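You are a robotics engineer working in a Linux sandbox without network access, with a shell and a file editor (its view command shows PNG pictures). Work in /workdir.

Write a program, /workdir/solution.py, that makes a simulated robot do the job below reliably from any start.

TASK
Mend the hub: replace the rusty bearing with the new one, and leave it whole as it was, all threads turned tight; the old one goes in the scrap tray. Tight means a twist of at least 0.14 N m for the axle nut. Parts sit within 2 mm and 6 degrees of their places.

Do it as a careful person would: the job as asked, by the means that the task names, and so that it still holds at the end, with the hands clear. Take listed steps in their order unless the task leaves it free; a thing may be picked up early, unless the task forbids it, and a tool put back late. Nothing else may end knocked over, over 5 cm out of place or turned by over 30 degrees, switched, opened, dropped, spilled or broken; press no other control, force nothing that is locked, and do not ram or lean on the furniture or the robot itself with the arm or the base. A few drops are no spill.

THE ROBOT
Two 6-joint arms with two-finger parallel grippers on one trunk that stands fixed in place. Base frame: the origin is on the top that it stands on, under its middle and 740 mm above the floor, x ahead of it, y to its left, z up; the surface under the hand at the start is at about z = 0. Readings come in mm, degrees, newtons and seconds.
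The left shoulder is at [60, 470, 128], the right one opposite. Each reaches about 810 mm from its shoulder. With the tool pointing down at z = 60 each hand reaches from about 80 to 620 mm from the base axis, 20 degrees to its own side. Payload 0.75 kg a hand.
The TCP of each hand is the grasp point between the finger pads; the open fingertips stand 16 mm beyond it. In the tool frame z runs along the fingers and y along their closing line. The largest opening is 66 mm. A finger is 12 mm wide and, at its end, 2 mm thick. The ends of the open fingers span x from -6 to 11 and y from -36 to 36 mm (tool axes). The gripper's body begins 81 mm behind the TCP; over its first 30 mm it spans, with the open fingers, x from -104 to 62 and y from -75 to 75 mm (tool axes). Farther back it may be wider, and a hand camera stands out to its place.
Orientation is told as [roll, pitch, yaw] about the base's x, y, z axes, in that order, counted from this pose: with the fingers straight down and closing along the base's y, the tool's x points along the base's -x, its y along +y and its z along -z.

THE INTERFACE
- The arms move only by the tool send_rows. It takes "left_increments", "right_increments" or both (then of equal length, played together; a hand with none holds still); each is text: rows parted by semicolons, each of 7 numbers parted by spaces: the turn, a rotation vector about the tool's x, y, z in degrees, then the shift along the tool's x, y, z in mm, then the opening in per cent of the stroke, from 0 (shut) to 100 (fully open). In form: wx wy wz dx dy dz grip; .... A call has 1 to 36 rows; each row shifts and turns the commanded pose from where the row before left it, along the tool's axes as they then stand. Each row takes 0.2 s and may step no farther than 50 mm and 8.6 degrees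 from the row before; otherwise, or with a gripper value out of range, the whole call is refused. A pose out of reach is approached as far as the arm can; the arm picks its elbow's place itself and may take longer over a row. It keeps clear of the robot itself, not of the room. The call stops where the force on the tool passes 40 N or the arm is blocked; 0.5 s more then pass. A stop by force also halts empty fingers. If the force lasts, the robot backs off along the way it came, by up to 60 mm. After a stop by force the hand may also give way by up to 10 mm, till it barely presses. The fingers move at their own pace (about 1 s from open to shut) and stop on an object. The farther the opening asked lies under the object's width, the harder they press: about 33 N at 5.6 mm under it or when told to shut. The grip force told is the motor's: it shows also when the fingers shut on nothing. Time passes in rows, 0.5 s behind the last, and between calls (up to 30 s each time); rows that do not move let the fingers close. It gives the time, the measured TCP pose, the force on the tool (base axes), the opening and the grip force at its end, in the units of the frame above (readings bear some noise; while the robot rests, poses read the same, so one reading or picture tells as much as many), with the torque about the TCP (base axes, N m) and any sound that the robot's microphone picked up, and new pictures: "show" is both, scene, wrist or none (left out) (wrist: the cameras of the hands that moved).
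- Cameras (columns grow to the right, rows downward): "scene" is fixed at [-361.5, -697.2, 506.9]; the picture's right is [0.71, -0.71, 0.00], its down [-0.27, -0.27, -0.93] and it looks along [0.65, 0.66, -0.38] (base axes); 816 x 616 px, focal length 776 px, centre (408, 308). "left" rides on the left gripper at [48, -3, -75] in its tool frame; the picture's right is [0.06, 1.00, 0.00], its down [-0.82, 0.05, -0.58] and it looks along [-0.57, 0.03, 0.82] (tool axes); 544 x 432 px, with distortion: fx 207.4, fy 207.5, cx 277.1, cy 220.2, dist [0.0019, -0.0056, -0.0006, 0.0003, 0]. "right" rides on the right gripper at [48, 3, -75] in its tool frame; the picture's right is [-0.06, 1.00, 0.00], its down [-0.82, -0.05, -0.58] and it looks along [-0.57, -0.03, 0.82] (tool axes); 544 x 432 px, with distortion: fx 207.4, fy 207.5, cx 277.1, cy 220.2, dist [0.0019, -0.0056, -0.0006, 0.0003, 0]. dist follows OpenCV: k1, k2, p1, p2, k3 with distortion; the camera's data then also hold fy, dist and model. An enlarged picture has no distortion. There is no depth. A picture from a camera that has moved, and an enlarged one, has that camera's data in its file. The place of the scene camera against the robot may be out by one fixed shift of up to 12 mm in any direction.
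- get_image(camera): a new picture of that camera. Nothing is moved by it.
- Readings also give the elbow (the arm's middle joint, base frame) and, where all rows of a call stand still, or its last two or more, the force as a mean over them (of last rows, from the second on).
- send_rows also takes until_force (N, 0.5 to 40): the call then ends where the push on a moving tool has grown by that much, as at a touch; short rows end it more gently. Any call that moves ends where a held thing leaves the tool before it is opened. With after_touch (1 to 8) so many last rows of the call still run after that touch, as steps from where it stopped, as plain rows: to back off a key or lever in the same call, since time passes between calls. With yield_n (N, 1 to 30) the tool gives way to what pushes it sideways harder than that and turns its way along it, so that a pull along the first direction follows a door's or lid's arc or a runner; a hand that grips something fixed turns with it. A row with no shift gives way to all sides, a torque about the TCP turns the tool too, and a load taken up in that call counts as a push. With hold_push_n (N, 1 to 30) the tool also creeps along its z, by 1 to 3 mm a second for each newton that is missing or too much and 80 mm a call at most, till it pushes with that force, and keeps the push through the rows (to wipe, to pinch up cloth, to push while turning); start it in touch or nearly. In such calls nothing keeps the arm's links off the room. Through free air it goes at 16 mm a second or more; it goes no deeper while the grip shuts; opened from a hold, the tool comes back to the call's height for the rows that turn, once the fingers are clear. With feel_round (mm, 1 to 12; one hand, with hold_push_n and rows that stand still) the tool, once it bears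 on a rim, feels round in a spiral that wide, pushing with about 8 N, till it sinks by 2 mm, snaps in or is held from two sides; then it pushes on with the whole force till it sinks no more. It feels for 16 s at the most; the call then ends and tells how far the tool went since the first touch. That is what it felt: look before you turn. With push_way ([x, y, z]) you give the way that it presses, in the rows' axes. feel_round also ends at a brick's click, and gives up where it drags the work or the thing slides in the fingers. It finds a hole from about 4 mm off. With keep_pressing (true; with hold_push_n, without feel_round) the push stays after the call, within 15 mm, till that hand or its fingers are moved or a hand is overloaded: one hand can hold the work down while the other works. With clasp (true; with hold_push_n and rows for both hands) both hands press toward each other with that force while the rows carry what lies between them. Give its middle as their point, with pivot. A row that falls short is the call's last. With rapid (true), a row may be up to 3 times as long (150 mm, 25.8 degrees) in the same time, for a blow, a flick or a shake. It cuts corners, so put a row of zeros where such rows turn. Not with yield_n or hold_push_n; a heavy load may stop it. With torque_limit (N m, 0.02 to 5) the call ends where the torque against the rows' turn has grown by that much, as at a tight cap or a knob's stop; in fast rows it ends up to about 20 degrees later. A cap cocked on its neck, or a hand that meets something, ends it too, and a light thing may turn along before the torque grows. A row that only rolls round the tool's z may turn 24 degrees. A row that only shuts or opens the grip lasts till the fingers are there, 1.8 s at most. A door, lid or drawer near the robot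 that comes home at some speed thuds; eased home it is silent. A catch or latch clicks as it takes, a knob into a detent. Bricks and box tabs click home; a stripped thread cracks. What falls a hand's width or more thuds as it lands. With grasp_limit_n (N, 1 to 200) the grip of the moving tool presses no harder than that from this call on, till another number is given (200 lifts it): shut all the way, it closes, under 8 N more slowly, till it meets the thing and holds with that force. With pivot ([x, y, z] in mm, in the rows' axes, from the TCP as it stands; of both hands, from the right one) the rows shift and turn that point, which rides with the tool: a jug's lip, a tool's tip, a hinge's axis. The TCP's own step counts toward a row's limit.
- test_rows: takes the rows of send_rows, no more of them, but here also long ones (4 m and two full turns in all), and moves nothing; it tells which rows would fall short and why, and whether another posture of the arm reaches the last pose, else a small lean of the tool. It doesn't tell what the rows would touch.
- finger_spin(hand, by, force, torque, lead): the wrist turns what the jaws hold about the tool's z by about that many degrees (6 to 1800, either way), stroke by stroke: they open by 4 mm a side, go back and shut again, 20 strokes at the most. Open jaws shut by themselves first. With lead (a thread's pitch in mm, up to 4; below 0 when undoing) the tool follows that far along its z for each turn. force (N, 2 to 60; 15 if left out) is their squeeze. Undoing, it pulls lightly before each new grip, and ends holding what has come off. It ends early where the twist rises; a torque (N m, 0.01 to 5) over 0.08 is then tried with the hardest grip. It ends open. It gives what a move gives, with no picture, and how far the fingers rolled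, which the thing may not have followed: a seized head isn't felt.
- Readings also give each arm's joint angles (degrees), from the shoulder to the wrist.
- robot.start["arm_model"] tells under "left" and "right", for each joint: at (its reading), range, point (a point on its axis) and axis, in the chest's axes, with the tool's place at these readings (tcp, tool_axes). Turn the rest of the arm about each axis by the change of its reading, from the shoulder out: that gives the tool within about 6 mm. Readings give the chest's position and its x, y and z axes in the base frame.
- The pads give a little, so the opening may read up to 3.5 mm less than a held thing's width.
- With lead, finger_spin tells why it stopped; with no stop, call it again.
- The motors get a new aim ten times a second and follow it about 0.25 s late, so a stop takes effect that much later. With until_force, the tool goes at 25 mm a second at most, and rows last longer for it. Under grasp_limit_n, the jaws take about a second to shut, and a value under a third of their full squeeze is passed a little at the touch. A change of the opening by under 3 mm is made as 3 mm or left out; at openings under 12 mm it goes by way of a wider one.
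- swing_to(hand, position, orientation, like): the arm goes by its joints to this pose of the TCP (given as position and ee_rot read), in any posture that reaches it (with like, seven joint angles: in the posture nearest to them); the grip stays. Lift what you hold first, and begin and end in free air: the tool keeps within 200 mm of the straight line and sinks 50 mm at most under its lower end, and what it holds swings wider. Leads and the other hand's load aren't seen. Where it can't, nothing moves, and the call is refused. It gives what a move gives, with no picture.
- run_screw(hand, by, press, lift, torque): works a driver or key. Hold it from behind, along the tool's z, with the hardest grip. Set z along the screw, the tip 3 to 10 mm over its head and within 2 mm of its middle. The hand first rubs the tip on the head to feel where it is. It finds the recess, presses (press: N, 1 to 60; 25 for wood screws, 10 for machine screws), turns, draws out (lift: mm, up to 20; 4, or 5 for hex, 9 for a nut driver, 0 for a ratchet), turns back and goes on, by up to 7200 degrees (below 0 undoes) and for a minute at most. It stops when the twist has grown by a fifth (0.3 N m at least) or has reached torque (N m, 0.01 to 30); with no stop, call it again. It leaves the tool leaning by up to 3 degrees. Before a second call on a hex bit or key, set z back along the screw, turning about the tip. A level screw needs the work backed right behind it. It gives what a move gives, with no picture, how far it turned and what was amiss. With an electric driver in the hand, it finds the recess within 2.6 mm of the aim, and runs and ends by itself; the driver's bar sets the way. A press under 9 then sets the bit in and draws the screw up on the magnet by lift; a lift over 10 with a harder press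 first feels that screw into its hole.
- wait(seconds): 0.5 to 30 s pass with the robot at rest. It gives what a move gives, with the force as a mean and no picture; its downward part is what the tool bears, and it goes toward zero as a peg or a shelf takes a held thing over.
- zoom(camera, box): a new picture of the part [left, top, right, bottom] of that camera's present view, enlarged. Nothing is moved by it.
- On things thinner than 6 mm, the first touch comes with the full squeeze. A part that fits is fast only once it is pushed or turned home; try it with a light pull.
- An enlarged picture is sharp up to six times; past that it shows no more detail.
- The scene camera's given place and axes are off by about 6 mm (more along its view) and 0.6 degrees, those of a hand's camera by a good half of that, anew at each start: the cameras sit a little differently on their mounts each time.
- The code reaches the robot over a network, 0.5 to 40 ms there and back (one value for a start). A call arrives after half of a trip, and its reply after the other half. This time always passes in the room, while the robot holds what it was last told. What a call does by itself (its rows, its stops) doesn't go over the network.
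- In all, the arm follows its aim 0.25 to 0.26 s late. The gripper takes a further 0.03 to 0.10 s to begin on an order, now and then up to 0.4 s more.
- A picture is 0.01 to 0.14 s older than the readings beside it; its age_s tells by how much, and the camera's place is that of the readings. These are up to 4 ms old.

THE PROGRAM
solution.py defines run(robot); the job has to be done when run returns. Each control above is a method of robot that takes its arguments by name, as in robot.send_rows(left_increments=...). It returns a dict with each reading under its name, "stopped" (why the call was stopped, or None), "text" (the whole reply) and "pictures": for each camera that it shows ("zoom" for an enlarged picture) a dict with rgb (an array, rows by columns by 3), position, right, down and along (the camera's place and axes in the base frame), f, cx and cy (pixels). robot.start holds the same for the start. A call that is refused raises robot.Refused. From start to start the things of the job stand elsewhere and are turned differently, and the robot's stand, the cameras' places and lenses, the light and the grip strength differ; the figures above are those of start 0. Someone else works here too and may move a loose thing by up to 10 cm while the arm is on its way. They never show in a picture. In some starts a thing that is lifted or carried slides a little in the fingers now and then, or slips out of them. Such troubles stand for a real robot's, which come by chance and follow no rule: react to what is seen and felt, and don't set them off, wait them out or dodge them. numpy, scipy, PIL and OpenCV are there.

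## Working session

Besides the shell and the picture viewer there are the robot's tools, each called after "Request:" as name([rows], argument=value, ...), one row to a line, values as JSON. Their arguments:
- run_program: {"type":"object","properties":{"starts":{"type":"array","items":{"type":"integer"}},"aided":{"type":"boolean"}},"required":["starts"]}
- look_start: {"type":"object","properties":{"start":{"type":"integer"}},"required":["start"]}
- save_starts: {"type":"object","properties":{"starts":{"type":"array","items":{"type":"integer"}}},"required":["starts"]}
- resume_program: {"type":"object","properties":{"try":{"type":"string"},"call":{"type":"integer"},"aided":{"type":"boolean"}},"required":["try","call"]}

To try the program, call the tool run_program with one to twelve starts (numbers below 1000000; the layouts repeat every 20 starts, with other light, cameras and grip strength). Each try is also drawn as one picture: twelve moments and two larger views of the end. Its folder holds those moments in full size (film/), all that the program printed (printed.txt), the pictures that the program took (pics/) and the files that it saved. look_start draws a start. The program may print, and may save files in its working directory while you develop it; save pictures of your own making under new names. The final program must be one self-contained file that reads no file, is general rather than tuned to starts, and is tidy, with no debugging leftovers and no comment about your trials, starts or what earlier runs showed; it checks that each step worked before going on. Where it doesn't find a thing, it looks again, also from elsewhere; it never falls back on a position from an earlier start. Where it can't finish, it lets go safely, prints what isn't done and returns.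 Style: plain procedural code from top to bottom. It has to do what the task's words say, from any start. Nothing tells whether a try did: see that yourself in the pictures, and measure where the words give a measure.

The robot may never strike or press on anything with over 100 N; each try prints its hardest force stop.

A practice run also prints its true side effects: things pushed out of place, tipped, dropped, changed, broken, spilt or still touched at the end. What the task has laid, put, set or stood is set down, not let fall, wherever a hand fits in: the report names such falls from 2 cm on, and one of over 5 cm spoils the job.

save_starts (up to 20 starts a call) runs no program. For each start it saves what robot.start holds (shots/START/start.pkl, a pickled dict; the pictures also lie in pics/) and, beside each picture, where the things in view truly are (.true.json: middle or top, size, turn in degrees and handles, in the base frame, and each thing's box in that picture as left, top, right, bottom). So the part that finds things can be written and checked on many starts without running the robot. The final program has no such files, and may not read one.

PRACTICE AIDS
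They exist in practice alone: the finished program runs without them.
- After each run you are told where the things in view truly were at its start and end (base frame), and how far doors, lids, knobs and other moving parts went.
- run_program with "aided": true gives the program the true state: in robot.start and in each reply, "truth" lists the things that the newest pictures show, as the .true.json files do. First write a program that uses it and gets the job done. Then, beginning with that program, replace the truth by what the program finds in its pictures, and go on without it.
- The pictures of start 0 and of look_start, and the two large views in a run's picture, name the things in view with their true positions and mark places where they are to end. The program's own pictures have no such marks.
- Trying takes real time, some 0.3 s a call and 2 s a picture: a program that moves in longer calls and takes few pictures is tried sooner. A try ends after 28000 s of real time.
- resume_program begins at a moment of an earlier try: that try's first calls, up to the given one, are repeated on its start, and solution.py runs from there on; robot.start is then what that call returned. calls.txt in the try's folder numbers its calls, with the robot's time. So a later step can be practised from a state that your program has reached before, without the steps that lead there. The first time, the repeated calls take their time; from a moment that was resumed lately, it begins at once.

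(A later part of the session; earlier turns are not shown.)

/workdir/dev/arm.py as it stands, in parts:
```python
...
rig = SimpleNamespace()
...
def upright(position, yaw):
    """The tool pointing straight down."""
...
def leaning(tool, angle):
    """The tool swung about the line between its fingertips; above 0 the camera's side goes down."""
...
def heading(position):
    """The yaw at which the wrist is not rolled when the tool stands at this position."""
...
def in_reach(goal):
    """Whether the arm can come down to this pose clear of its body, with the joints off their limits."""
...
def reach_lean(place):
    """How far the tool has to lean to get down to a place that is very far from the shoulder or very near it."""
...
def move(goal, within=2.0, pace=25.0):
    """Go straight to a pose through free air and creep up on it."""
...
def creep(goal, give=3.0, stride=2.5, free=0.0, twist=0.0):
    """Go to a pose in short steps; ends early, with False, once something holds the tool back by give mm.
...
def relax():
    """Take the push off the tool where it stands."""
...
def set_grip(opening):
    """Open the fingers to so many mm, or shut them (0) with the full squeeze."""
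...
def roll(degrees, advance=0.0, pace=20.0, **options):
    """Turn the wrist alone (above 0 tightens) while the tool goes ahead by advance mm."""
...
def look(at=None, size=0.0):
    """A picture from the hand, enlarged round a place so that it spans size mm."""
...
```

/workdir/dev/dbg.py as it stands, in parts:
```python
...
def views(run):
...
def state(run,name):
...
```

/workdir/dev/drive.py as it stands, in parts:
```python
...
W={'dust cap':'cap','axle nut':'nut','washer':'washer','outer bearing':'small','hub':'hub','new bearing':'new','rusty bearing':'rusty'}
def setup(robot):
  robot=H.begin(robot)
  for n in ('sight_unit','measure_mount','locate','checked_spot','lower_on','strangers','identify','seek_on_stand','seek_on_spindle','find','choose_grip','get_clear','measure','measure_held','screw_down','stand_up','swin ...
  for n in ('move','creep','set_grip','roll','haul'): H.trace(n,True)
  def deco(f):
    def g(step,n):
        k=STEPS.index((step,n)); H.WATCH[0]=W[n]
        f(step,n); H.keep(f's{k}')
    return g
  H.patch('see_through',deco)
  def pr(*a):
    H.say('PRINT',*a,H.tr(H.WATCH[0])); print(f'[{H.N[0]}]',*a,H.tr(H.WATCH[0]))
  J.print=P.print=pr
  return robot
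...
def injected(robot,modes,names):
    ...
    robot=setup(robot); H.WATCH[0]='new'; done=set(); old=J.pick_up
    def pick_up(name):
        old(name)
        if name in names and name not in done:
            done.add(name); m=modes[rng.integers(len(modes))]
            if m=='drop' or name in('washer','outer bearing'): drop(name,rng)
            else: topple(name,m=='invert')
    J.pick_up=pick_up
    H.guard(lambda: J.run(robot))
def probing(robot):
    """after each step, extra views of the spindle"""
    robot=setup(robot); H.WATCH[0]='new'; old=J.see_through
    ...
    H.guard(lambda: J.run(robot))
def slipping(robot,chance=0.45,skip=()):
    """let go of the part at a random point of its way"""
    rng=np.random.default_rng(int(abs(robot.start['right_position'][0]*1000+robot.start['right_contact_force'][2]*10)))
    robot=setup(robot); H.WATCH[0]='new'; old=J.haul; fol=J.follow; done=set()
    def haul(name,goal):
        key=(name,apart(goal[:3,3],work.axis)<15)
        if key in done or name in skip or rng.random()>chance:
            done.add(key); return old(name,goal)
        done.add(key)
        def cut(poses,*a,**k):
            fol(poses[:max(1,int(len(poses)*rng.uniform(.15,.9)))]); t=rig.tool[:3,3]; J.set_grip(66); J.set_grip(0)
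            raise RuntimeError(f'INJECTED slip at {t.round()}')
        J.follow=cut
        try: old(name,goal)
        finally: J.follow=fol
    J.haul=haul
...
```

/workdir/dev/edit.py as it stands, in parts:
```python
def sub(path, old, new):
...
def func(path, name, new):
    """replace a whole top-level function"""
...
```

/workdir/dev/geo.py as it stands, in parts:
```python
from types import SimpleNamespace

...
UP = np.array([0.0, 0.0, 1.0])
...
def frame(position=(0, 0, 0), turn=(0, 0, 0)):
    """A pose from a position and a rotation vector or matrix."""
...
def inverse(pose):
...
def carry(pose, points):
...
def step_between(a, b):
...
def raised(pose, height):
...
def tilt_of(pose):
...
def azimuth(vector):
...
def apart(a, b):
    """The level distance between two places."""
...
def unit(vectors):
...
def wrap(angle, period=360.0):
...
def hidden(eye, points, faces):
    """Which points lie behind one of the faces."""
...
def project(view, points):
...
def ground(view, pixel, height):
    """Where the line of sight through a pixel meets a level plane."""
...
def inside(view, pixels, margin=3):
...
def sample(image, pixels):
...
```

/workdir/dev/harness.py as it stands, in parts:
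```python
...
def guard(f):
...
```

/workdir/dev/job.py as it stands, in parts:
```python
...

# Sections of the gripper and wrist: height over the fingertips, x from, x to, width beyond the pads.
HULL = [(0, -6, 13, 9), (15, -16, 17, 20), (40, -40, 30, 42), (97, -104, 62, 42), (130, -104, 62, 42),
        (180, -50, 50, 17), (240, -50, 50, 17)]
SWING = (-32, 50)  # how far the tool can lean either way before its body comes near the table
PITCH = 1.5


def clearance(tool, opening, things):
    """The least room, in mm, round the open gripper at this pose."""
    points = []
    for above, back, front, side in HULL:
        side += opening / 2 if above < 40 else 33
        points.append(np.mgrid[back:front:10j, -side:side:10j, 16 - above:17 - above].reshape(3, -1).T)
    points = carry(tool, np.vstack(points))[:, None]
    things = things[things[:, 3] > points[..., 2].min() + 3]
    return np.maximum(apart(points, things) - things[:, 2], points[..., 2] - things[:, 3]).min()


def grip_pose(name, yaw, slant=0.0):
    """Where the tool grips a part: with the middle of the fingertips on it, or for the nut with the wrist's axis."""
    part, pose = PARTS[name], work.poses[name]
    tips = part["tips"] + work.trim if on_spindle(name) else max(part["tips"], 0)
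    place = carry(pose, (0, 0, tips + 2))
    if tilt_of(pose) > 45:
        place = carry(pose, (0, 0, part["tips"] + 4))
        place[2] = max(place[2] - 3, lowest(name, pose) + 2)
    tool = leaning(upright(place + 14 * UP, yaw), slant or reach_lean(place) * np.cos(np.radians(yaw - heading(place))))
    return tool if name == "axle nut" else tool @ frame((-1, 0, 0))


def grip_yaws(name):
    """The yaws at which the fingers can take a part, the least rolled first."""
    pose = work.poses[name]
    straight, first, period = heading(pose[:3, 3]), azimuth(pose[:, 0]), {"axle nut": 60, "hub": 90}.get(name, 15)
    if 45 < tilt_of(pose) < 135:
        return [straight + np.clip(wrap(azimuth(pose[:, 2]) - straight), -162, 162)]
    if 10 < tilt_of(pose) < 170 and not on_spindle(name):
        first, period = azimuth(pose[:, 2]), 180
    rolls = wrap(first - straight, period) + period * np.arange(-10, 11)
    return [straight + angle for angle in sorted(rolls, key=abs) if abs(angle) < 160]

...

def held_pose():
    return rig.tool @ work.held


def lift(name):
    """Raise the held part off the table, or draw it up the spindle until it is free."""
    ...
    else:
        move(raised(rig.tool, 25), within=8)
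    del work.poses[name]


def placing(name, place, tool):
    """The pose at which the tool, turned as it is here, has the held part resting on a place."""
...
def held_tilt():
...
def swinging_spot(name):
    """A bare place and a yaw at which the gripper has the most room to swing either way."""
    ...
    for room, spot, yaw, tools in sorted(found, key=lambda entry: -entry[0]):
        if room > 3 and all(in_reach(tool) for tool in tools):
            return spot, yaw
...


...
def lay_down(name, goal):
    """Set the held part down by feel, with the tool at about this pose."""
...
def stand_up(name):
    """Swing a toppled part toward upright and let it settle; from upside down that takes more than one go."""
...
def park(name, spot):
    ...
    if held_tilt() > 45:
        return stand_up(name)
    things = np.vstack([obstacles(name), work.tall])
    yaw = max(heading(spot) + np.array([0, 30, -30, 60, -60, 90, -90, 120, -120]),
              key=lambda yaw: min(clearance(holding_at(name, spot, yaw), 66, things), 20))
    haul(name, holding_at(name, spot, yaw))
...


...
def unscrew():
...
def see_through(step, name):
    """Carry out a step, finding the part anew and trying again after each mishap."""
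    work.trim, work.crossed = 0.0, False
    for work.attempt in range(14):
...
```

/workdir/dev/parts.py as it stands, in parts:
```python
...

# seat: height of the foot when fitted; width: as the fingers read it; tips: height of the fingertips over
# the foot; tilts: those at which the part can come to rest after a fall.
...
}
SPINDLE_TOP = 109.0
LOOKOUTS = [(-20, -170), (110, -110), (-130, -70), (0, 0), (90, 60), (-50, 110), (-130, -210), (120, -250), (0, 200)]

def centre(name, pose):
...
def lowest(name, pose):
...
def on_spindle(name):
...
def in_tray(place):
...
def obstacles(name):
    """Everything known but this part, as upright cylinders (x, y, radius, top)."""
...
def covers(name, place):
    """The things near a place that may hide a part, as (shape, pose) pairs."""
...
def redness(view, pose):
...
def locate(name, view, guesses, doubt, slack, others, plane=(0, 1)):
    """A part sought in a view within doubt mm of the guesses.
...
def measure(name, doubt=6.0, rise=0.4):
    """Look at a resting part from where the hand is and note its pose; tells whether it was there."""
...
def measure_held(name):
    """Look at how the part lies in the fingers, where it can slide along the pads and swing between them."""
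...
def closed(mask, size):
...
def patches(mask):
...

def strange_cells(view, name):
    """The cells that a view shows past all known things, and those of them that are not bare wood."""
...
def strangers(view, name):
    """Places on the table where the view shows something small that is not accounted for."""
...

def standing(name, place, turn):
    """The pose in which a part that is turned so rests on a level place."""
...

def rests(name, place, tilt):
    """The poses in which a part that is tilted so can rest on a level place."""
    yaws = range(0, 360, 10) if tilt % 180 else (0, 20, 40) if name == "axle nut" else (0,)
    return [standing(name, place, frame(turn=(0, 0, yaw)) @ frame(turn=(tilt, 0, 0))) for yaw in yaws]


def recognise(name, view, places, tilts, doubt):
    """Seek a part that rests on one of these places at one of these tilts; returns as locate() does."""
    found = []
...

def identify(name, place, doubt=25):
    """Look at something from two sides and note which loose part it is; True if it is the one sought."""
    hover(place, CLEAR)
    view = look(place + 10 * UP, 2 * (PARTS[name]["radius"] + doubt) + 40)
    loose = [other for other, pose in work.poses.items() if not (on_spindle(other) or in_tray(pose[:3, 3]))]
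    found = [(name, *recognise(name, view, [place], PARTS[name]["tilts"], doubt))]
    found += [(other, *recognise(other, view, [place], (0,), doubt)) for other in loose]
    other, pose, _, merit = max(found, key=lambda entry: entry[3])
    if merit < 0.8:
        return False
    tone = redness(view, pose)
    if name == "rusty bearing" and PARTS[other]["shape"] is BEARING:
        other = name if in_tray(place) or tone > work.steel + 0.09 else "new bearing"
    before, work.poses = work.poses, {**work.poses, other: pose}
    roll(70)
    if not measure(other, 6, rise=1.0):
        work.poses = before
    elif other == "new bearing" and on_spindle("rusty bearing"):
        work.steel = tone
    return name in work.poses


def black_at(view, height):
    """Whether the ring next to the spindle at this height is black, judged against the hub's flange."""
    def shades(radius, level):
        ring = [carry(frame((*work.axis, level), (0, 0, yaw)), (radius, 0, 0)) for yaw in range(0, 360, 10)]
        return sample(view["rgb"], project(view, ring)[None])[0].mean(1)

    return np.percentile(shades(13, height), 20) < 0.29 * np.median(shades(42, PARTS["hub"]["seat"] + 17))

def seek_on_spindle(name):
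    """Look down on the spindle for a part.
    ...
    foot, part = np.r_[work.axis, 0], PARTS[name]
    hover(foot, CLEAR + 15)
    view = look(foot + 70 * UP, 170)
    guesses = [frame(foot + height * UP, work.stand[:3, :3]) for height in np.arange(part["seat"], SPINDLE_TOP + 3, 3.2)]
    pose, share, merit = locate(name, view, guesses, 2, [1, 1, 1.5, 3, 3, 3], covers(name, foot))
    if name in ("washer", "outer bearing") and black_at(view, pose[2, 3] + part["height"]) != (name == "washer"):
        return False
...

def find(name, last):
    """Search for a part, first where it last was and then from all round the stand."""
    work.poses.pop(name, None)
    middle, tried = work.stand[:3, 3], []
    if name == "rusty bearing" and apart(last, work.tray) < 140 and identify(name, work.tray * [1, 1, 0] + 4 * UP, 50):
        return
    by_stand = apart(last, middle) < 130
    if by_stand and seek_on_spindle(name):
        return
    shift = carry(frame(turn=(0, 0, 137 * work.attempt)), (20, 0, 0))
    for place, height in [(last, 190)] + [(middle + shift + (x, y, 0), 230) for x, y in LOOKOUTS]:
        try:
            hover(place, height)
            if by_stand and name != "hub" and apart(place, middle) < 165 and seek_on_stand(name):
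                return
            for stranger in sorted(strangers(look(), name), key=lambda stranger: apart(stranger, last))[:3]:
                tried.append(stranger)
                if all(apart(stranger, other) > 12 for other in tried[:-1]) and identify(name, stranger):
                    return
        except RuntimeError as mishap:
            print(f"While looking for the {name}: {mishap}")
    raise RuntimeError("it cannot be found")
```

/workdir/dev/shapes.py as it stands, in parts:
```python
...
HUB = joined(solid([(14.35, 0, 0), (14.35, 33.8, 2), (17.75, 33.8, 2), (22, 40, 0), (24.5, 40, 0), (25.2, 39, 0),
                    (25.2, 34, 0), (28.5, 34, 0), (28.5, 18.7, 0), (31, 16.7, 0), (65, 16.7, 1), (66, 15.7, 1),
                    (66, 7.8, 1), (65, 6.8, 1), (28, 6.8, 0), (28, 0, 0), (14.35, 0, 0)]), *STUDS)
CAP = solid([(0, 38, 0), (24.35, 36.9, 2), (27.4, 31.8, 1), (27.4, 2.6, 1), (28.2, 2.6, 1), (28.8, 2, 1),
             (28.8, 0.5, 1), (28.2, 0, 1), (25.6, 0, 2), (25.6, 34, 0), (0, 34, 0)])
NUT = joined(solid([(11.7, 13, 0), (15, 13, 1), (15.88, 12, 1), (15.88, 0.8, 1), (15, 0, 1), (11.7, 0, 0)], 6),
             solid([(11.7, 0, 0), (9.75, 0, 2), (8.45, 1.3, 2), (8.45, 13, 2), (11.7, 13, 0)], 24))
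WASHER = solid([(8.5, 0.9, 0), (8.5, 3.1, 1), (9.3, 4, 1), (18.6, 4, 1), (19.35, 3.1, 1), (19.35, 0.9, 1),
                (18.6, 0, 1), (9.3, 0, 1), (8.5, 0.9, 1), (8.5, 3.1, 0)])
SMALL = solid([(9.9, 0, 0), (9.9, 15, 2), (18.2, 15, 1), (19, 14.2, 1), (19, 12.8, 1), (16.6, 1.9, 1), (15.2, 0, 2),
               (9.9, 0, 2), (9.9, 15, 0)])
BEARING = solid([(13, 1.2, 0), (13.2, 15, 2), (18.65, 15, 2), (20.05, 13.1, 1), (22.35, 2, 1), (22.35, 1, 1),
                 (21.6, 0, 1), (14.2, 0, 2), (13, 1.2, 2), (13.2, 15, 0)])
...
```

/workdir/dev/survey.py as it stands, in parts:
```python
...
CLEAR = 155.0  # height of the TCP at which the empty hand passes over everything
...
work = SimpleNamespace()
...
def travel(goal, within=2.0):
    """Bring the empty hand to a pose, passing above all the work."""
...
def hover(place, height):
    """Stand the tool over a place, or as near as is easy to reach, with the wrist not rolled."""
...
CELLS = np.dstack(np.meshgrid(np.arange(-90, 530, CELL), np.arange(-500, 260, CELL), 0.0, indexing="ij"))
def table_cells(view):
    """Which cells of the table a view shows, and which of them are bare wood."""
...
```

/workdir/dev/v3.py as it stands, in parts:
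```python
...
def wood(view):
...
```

View /workdir/dev/a.png

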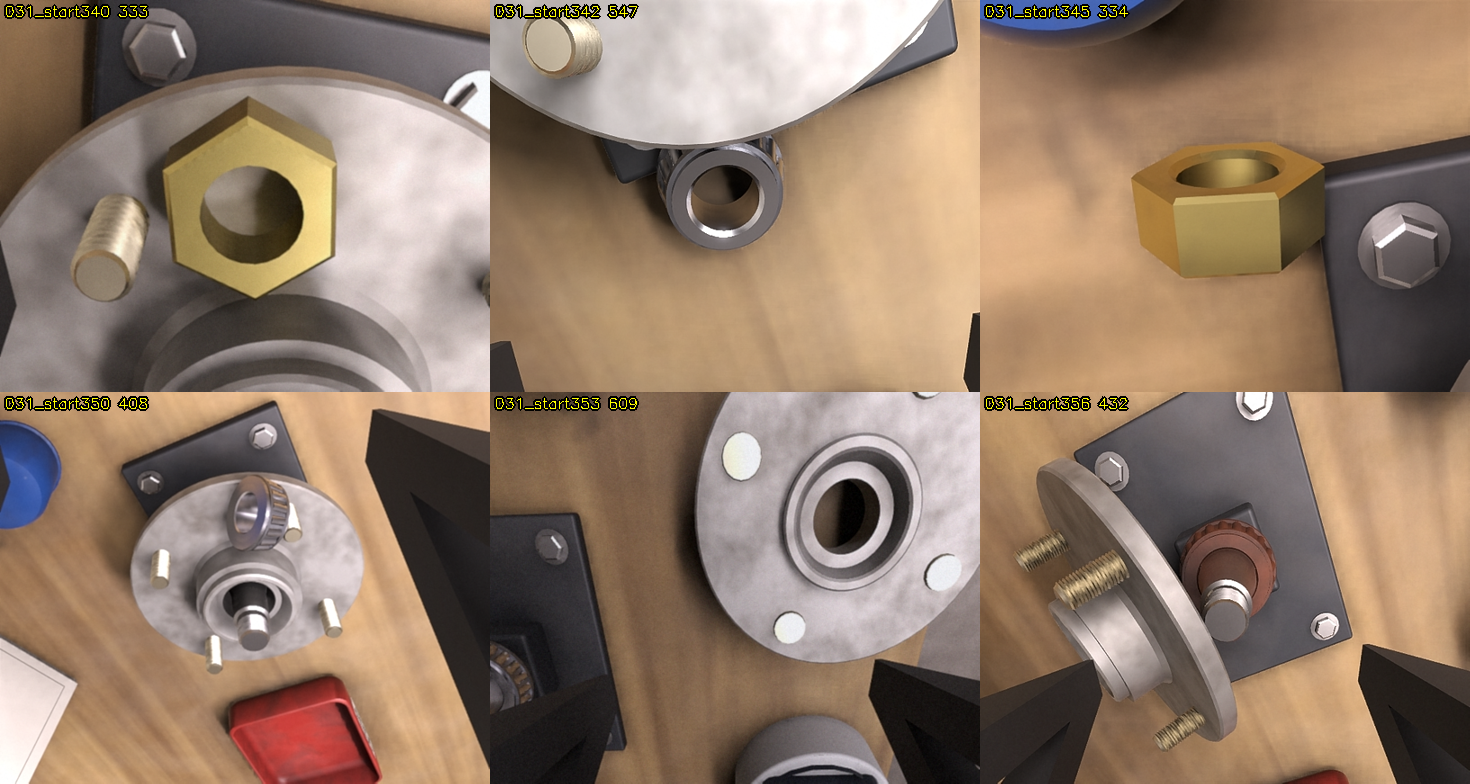

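```bash
cd /workdir/dev && mkdir -p ../bak_031 && cp geo.py shapes.py arm.py survey.py parts.py job.py ../bak_031/ && python - <<'E'
from edit import *
import re
# ---------------- parts.py
s=open('parts.py').read()
a=s.index('# seat: height'); b=s.index('SPINDLE_TOP =')
s=s[:a]+'''# seat: height of the foot when fitted; bore: radius of a hole that a finger can pinch through; width: as the
# fingers read it; tips: height of the fingertips over the foot; tilts: those at which it rests on a level top.
INNER = dict(shape=BEARING, seat=42, height=15, radius=22.5, bore=13, width=43.8, tips=-2, tilts=(0, 108, 180))
PARTS = {
    "dust cap": dict(shape=CAP, seat=81, height=38, radius=28.8, bore=0, width=54.4, tips=7, tilts=(0, 91, 180)),
    "axle nut": dict(shape=NUT, seat=98, height=13, radius=15.6, bore=8.5, width=26.4, tips=2.2, tilts=(0, 90, 180)),
    "washer": dict(shape=WASHER, seat=94, height=4, radius=19, bore=8.5, width=36.8, tips=1.2, tilts=(0,)),
    "outer bearing": dict(shape=SMALL, seat=79, height=15, radius=19, bore=10, width=36.8, tips=10, tilts=(0, 72, 180)),
    "hub": dict(shape=HUB, seat=47, height=40, radius=66, bore=0, width=56.6, tips=21, tilts=(0,)),
    "rusty bearing": INNER,
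    "new bearing": INNER,
}
FLANGE_TOP = 63.7
'''+s[b:]
open('parts.py','w').write(s)
sub('parts.py','shades(42, PARTS["hub"]["seat"] + 17)','shades(42, FLANGE_TOP)')
func('parts.py','strange_cells','''
def in_sight(view, name, level):
    """The cells of a plane at this level that no known thing covers or hides from a view."""
    eye, things = view["pose"][:3, 3], obstacles(name)
    toward, free = (eye - CELLS)[..., :2] / (eye[2] - level), np.ones(CELLS.shape[:2], bool)
    for x, y, radius, top in things[things[:, 3] > level + 3]:
        offset = [x, y] - CELLS[..., :2]
        height = np.clip((offset * toward).sum(2) / np.maximum((toward ** 2).sum(2), 1e-9), 0, top - level)
        free &= np.linalg.norm(offset - height[..., None] * toward, axis=2) > radius + 4
    return free


def strange_cells(view, name):
    """The cells of the table that a view shows past all known things, and those of them that are not bare wood."""
    seen, bare = table_cells(view)
    seen &= in_sight(view, name, 0)
    return seen, seen & ~bare
''')
sub('parts.py','''def standing(name''','''def perched(view, name):
    """Places on top of the stand, that is on the hub's flange or else on the plate, where something stands out."""
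    level, top = 10, (np.abs(carry(inverse(work.stand), CELLS))[..., :2] < (46, 66)).all(2)
    if on_spindle("hub"):
        level, top = FLANGE_TOP, apart(CELLS, work.axis) < 62
    cells = CELLS + level * UP
    pixels = project(view, cells)
    seen = top & inside(view, pixels) & in_sight(view, name, level)
    seen[seen] = ~hidden(view["pose"][:3, 3], cells[seen], view["blinds"])
    if seen.sum() < 50:
        return []
    tone = sample(view["tone"], pixels)
    odd = seen & (np.abs(tone - np.median(tone[seen], axis=0)).max(2) > 40)
    middles = [project(view, cells[patch].mean(0)) for patch in patches(closed(odd, 3))]
    return [np.r_[ground(view, middle, level + PARTS[name]["height"] / 2)[:2], level] for middle in middles]


def standing(name''')
func('parts.py','rests','''
def rests(name, place, tilt):
    """The poses in which a part that is tilted so can rest on a level place."""
    yaws = range(0, 360, 10 if tilt in PARTS[name]["tilts"] else 20)
    if tilt % 180 == 0:
        yaws = (0, 20, 40) if name == "axle nut" else (0,)
    return [standing(name, place, frame(turn=(0, 0, yaw)) @ frame(turn=(tilt, 0, 0))) for yaw in yaws]
''')
func('parts.py','recognise','''
def recognise(name, view, place, tilts, doubt):
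    """Seek a part that rests near a place at one of these tilts; returns as locate() does."""
    found = []
    for tilt in tilts:
        slack = [4, 4, 1, 0.4, 0.4, 6] if tilt in PARTS[name]["tilts"] else [4, 4, 2, 6, 6, 6]
        pose, share, merit = locate(name, view, rests(name, place, tilt), doubt, slack, covers(name, place))
        countersunk = name == "axle nut" and tilt > 135  # this face shows nearly all the edges of the other too
        found.append((pose, share, merit * (1.3 if countersunk else 1)))
    return max(found, key=lambda entry: entry[2])
''')
func('parts.py','identify','''
def identify(name, place, doubt=25):
    """Look at something from two sides and note which loose part it is; True if it is the one sought."""
    part, things = PARTS[name], np.vstack([obstacles(name), work.tall])
    hover(place, CLEAR)
    view = look(place + 10 * UP, 2 * (part["radius"] + doubt) + 40)
    loose = [other for other, pose in work.poses.items() if not (on_spindle(other) or in_tray(pose[:3, 3]))]
    found = [(name, *recognise(name, view, place, part["tilts"], doubt), 1.0)]
    found += [(other, *recognise(other, view, place, (0,), doubt), 1.0) for other in loose]
    if (apart(place, things) - things[:, 2]).min() < part["radius"] + 15:
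        pose, share, merit = recognise(name, view, place, PROPPED[:4 if name in ("washer", "hub") else None], doubt)
        found.append((name, pose, share, 0.8 * merit - 0.3, 2.5))
    other, pose, _, merit, rise = max(found, key=lambda entry: entry[3])
    if merit < 0.8:
        return False
    tone = redness(view, pose)
    if name == "rusty bearing" and PARTS[other] is INNER:
        other = name if in_tray(place) or tone > work.steel + 0.09 else "new bearing"
    before, work.poses = work.poses, {**work.poses, other: pose}
    roll(70)
    if not measure(other, 6, rise):
        work.poses = before
    elif other == "new bearing" and on_spindle("rusty bearing"):
        work.steel = tone
    return name in work.poses
''')
sub('parts.py','LOOKOUTS = ','PROPPED = range(15, 180, 19)  # tilts at which a part that leans on something is sought\nLOOKOUTS = ')
s=open('parts.py').read()
s=re.sub(r'def seek_on_stand\(.*?\n\n\n','',s,flags=re.S); open('parts.py','w').write(s)
sub('parts.py','''    hover(foot, CLEAR + 15)
    view = look(foot + 70 * UP, 170)
''','''    hover(foot, CLEAR + 15)
    if on_spindle("hub"):
        measure("hub", 3)  # it may have been spun
    view = look(foot + 70 * UP, 170)
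''')
func('parts.py','find','''
def find(name, last):
    """Search for a part, first where it last was and then from all round the stand."""
    work.poses.pop(name, None)
    middle, tried = work.stand[:3, 3], []
    if name == "rusty bearing" and apart(last, work.tray) < 140 and identify(name, work.tray * [1, 1, 0] + 4 * UP, 50):
        return
    if apart(last, middle) < 130 and seek_on_spindle(name):
        return
    shift = carry(frame(turn=(0, 0, 137 * work.attempt)), (20, 0, 0))
    for place, height in [(last, 190)] + [(middle + shift + (x, y, 0), 230) for x, y in LOOKOUTS]:
        try:
            hover(place, height)
            view = look()
            places = strangers(view, name) + perched(view, name)
            for stranger in sorted(places, key=lambda stranger: apart(stranger, last))[:3]:
                if all(np.linalg.norm(stranger - other) > 12 for other in tried):
                    tried.append(stranger)
                    if identify(name, stranger, max(25, 0.6 * PARTS[name]["radius"])):
                        return
        except RuntimeError as mishap:
            print(f"While looking for the {name}: {mishap}")
    raise RuntimeError("it cannot be found")
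''')
# ---------------- job.py
s=open('job.py').read()
a=s.index('# Sections of the gripper'); b=s.index('def held_pose')
s=s[:a]+'''# Sections of the gripper and wrist: height over the fingertips, x from, x to, width beyond the pads.
HULL = np.array([(0, -5, 11, 3), (80, -33, 25, 37), (85, -40, 62, 42), (97, -104, 62, 42), (130, -104, 62, 42),
                 (180, -50, 50, 17), (240, -50, 50, 17)])
SWING = (-32, 50)  # how far the tool can lean either way before its body comes near the table
PITCH = 1.5


@cache
def hull_points(opening):
    points = []
    for above in (0, 6, 13, 22, 35, 50, 65, 85, 97, 130, 180, 240):
        back, front, side = (np.interp(above, HULL[:, 0], column) for column in HULL.T[1:])
        side += opening / 2 if above < 80 else 33
        count = 13j if above in (85, 97) else 8j
        points.append(np.mgrid[back:front:count, -side:side:count, 16 - above:17 - above].reshape(3, -1).T)
    return np.vstack(points)


def clearance(tool, opening, things):
    """The least room, in mm, round the open gripper at this pose."""
    points = carry(tool, hull_points(opening))[:, None]
    things = things[(things[:, 3] > points[..., 2].min() + 1) & (apart(tool[:3, 3], things) < things[:, 2] + 280)]
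    return np.maximum(apart(points, things) - things[:, 2], points[..., 2] - things[:, 3]).min(initial=99)


def lying(pose):
    return 45 < tilt_of(pose) < 135


def pinch(name, yaw, side):
    """Where the fingertips pinch a ring, and from what opening: by its faces if it lies, else by its wall."""
    part, pose = PARTS[name], work.poses[name]
    axis = pose[:3, 2] * np.sign(pose[2, 2])
    way = UP if lying(pose) else side * upright((0, 0, 0), yaw)[:3, 1]
    way = unit(way - (way @ axis) * axis)
    if lying(pose):
        return centre(name, pose) + (part["radius"] - 11) * way, part["height"] + 20
    inner, outer = max(part["bore"] - 7, 2), part["radius"] + 5
    return centre(name, pose) + (inner + outer) / 2 * way + (part["height"] / 2 - 4) * axis, outer - inner


def grip_pose(name, yaw, slant=0.0, side=0):
    """Where the tool grips a part: across its middle or, on one side, with a pinch.

    The middle of the fingertips goes on the part; on the nut the wrist's axis does.
    """
    part, pose = PARTS[name], work.poses[name]
    tips = part["tips"] + work.trim if on_spindle(name) else max(part["tips"], 0)
    place = carry(pose, (0, 0, tips + 2))
    if side:
        place = pinch(name, yaw, side)[0]
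    elif tilt_of(pose) > 45:
        place = carry(pose, (0, 0, part["tips"] + 4))
        place[2] = max(place[2] - 3, lowest(name, pose) + 2)
    tool = leaning(upright(place + 14 * UP, yaw), slant or reach_lean(place) * np.cos(np.radians(yaw - heading(place))))
    return tool @ frame((-3 if side else 0 if name == "axle nut" else -1, 0, 0))


def grip_yaws(name, side=0):
    """The yaws at which the fingers can take a part, the least rolled first."""
    pose = work.poses[name]
    straight, first, period = heading(pose[:3, 3]), azimuth(pose[:, 0]), {"axle nut": 60, "hub": 90}.get(name, 15)
    if side:
        first, period = (azimuth(pose[:, 2]) + 90, 180) if lying(pose) else (first, 30)
    elif lying(pose):
        return [straight + np.clip(wrap(azimuth(pose[:, 2]) - straight), -162, 162)]
    elif 10 < tilt_of(pose) < 170 and not on_spindle(name):
        first, period = azimuth(pose[:, 2]), 180
    rolls = wrap(first - straight, period) + period * np.arange(-10, 11)
    return [straight + angle for angle in sorted(rolls, key=abs) if abs(angle) < 160]


def possible_grips(name):
    """Grips of a loose part as (drawback, opening, yaw, slant, side).

    A part that is upside down is best gripped at a slant, from which it can be swung further.
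    The hub's flange leaves only the way along its axis.
    """
    part, pose, grips = PARTS[name], work.poses[name], []
    slants = {0: 0, SWING[0]: 6, 25: 6}
    if tilt_of(pose) > 135 and name != "rusty bearing":
        slants = {SWING[0]: 0, 0: 4, 25: 6}
    for yaw in grip_yaws(name):
        if name == "hub":
            slants = {6 * round(np.degrees(np.arcsin(pose[:3, 2] @ upright((0, 0, 0), yaw)[:3, 0])) / 6): 0}
        for opening in (66, min(66, part["width"] + 13)):
            grips += [(drawback + (opening < 66), opening, yaw, slant, 0) for slant, drawback in slants.items()]
    for side in (1,) if lying(pose) and name != "hub" else (1, -1) if part["bore"] else ():
        grips += [(8 + abs(slant) / 15, pinch(name, yaw, side)[1], yaw, slant, side)
                  for yaw in grip_yaws(name, side) for slant in slants]
    return grips


def choose_grip(name):
    """The opening, yaw, slant and side that are in reach, leave the gripper room and have not been tried here."""
    if on_spindle(name):
        return 66, grip_yaws(name)[0], 0, 0
    things, found = np.vstack([obstacles(name), work.tall]), []
    for drawback, opening, *grip in possible_grips(name):
        tool = grip_pose(name, *grip)
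        room = clearance(tool, opening, things)
        repeats = sum((np.abs(step_between(tool, tried)) < [6, 6, 6, 12, 12, 25]).all() for tried in work.tried)
        if room > -1:
            found.append((round(min(room, 14)) - drawback - 7 * repeats, tool, (opening, *grip)))
    for _, tool, grip in sorted(found, key=lambda entry: -entry[0]):
        if in_reach(tool):
            work.tried.append(tool)
            return grip
    raise RuntimeError("the fingers cannot get at it")


def nearest_grip(name, yaw, slant, side):
    return grip_pose(name, min(grip_yaws(name, side), key=lambda other: abs(other - yaw)), slant, side)


def take_hold(name, side):
    """Shut the fingers and check by their opening that the part is between them."""
    set_grip(0)
    miss = rig.gap - PARTS[name]["width"]
    if rig.gap < 2 if side else abs(miss) > (2.5 if tilt_of(work.poses[name]) < 10 else 6):
        work.trim += 0.7 * np.sign(miss)
        raise RuntimeError("the fingers did not get hold of it")
    work.held, rig.load = inverse(rig.tool) @ work.poses[name], rig.gap


def backed(tool, distance):
    return tool @ frame((0, 0, -distance))


def grab(name):
    """Bring the fingers round a part, looking at it on the way, and shut them; returns the grip's slant and side."""
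    opening, *grip = choose_grip(name)
    foot, tool = lowest(name, work.poses[name]), grip_pose(name, *grip)
    top = max(2 * centre(name, work.poses[name])[2] - foot, SPINDLE_TOP * on_spindle(name))
    over = min((top + 12 - carry(tool, (0, 0, 16))[2]) / -tool[2, 2], 85)
    travel(backed(tool, over + 12))
    if not measure(name, 8):
        raise RuntimeError("it is not where it was")
    if opening < 66:
        set_grip(opening)
    move(backed(nearest_grip(name, *grip), over), within=1.5)
    if not creep(backed(nearest_grip(name, *grip), 4 + abs(grip[1]) / 8 + 5 * abs(grip[2])), stride=6, give=5, free=3):
        raise RuntimeError("something is in the way of the fingers")
    measure(name, 3)
    goal = nearest_grip(name, *grip)
    if carry(goal, (0, 0, 14))[2] < foot + 4 and not on_spindle(name):
        move(raised(goal, 2.5 + abs(grip[1]) / 10 + 5 * abs(grip[2])), within=1)
        creep(raised(goal, -5), stride=1.5, give=2)
        relax()
    else:
        move(goal, within=0.5)
    take_hold(name, grip[2])
    return grip[1:]


'''+s[b:]
open('job.py','w').write(s)
sub('geo.py','from types import','from functools import cache\nfrom types import')
sub('job.py','''        move(raised(rig.tool, 25), within=8)
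    del work''','''        outward = (held_pose() - work.stand)[:3, 3] * [1, 1, 0]
        overlap = PARTS["hub"]["radius"] + PARTS[name]["radius"] + 5 - np.linalg.norm(outward)
        if name != "hub" and on_spindle("hub") and held_pose()[2, 3] < 50 and overlap > 0:
            move(frame(overlap * unit(outward) + 10 * UP) @ rig.tool, within=4)  # out from under the flange
        move(raised(rig.tool, 25), within=8)
    del work''')
func('job.py','stand_up','''
def lay_aside(name, lean=None):
    """Lay the held part on the open table with the tool leaning so, and let it settle.

    With no lean given a toppled part is swung toward upright; from upside down that takes more than one go.
    """
    spot, yaw = swinging_spot(name)
    haul(name, placing(name, spot, leaning(upright((0, 0, 0), yaw), lean or 0)))
    if lean is None:
        measure_held(name)
        lean = SWING[1] if held_tilt() < 165 else 0
        if PARTS[name] is INNER and held_tilt() > 135:
            lean = min(lean, held_tilt() - INNER["tilts"][1] - 3)  # it stays on its side only if laid there gently
    goal = placing(name, spot, leaning(upright((0, 0, 0), yaw), lean))
    move(raised(goal, 25), within=6)
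    lay_down(name, goal)
    set_grip(rig.gap + 8 if rig.gap < 20 else 66)
    raise RuntimeError("it lay awkwardly and has to be gripped anew")
''')
sub('job.py','return stand_up(name)','return lay_aside(name)')
func('job.py','pick_up','''
def pick_up(name):
    """Get a part into the air, wherever it is."""
    slant, pinched = grab(name)
    if name == "axle nut" and on_spindle(name):
        unscrew()
    lift(name)
    if pinched:
        lay_aside(name, slant)
''')
sub('job.py','work.trim, work.crossed = 0.0, False','work.trim, work.crossed, work.tried = 0.0, False, []')
sub('job.py','66, things), 20))','66, things), 26))')
sub('job.py','if room > 3 and all','if room > 5 and all')
sub('drive.py',"'seek_on_stand',","'perched',")
sub('drive.py',"'stand_up',","'lay_aside',")
s=open('drive.py').read(); s=s[:s.index('def slipping')]
s+='''def slipping(robot,chance=1.0,skip=(),tries=7,span=(.1,.8)):
    """let go of the part at a random point of its way; a part that is not recovered is left"""
    import arm
    rng=np.random.default_rng(int(abs(robot.start['right_position'][0]*1000+robot.start['right_contact_force'][2]*10)))
    robot=setup(robot); H.WATCH[0]='new'; old=J.haul; fol=J.follow; done=set(); rows=arm.rows_through; quiet=[]
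    def haul(name,goal):
        key=(name,apart(goal[:3,3],work.axis)<15)
        if key in done or name in skip or rng.random()>chance:
            done.add(key); return old(name,goal)
        done.add(key)
        def cut(poses,*a,**k):
            d=np.array([apart(p[:3,3],work.axis) for p in poses]); aim=rng.uniform(15,120)
            n=int(np.argmin(np.abs(d-aim)))+1
            def opened(ps,grip):
                r=rows(ps,grip).split('; '); return '; '.join(r[:-2]+[' '.join(x.split()[:6]+['100']) for x in r[-2:]])
            arm.rows_through=opened; rig.load=0
            try: fol(poses[:n+1])
            finally: arm.rows_through=rows
            J.set_grip(66); rig.robot.get_image(camera='right'); J.set_grip(0)
            raise RuntimeError(f'INJECTED at r={aim:.0f}')
        J.follow=cut
        try: old(name,goal)
        finally: J.follow=fol
    J.haul=haul
    J.range=lambda *a: range(tries) if a==(14,) and sys._getframe(1).f_code.co_name=='see_through' else range(*a)
    st=J.see_through; lost=[]
    def see(step,name):
        if lost and step is J.put_on: raise RuntimeError('lost '+str(lost))
        if step is J.put_on and chance==1: raise RuntimeError('all off')
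        try: st(step,name)
        except RuntimeError:
            lost.append(name); work.poses.pop(name,None); print('LOST',name)
            t=[v for k,v in H.TRUTH.items() if W[name] in k][0]['centre']
            if apart(np.array(t),work.axis)<85 and t[2]>45: raise RuntimeError('blocked')
    J.see_through=see
    def pr(*a):
        H.say('PRINT',*a,H.tr(H.WATCH[0])); t=' '.join(a)
        if not t.startswith('Stopped'): print(f'[{H.N[0]}]',t.partition(': ')[2][:28],H.tr(H.WATCH[0]))
    J.print=P.print=pr
    H.guard(lambda: J.run(robot))
import sys
'''
open('drive.py','w').write(s)
E
python -c "import job" && cat > v23.py <<'E'
from dbg import *
from job import *
import parts,time,glob
# perched() and propped recognition on the saved failures
for run,s,n,key,name in (('031_start340','s1',320,'axle nut','axle nut'),('031_start342','s3',537,'small bearing','outer bearing'),('031_start350','s3',398,'small bearing','outer bearing'),('031_start356','s4',426,'trailer hub','hub')):
    state(run,s); work.poses.pop(name)
    A=[v for v in views(run) if n<v['call']<n+(12 if '340' in run else 34)]
    print(run,A[-1]['truth'][key]['centre'],A[-1]['truth'][key]['tilt'])
    for v in A:
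        if 'dist' in v: print('   ',v['call'],v['tool'][:3,3].round(),'table',[p.round() for p in strangers(v,name)],'stand',[p.round() for p in perched(v,name)])
E
python v23.py | sed 's/array//g'
```

```text
031_start340 [189.0, -147.0, 69.0] 0
    329 [ 261. -226.  193.] table [] stand [([ 198., -156.,   64.])]
031_start342 [196.0, -21.0, 14.0] 157
    545 [254. -23. 192.] table [([194., -16.,   0.])] stand []
    550 [ 136. -259.  234.] table [] stand []
    553 [ 271. -201.  229.] table [] stand [([ 209., -103.,   64.])]
    556 [  29. -155.  227.] table [] stand []
    559 [161. -89. 231.] table [([199.,  -6.,   0.])] stand []
    562 [251. -27. 231.] table [([194., -16.,   0.])] stand []
    565 [106.  17. 228.] table [([198., -16.,   0.])] stand []
    567 [  27. -299.  228.] table [] stand []
    570 [ 279. -335.  230.] table [] stand [([ 210., -103.,   64.])]
031_start350 [151.0, -151.0, 79.0] 74
    406 [ 159. -130.  192.] table [] stand [([ 166., -147.,   64.])]
    409 [ 143. -262.  233.] table [] stand [([ 162., -156.,   64.])]
    413 [ 276. -200.  230.] table [] stand [([ 163., -152.,   64.]), ([ 215., -110.,   64.])]
    416 [  36. -159.  227.] table [] stand [([ 162., -153.,   64.])]
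    419 [167. -94. 231.] table [] stand [([ 165., -150.,   64.])]
    422 [258. -33. 230.] table [] stand []
    425 [113.  18. 229.] table [] stand []
    427 [  34. -302.  231.] table [] stand []
    429 [ 282. -347.  230.] table [] stand [([ 164., -156.,   64.])]
031_start356 [227.0, -99.0, 62.0] 58
    434 [ 242. -109.  191.] table [([209., -20.,   0.]), ([258., -88.,   0.])] stand [([ 220., -134.,   10.]), ([203., -61.,  10.]), ([225., -97.,  10.])]
    440 [ 150. -258.  234.] table [([258., -54.,   0.])] stand [([ 222., -114.,   10.])]
    446 [ 283. -197.  228.] table [([ 246., -146.,    0.]), ([255., -90.,   0.])] stand [([ 226., -129.,   10.]), ([227., -80.,  10.])]
    450 [  41. -161.  225.] table [([283., -84.,   0.])] stand []
    454 [171. -87. 231.] table [([261., -88.,   0.])] stand [([ 223., -123.,   10.])]
    456 [268. -29. 227.] table [([ 257., -106.,    0.])] stand [([214., -67.,  10.]), ([ 231., -110.,   10.])]
```

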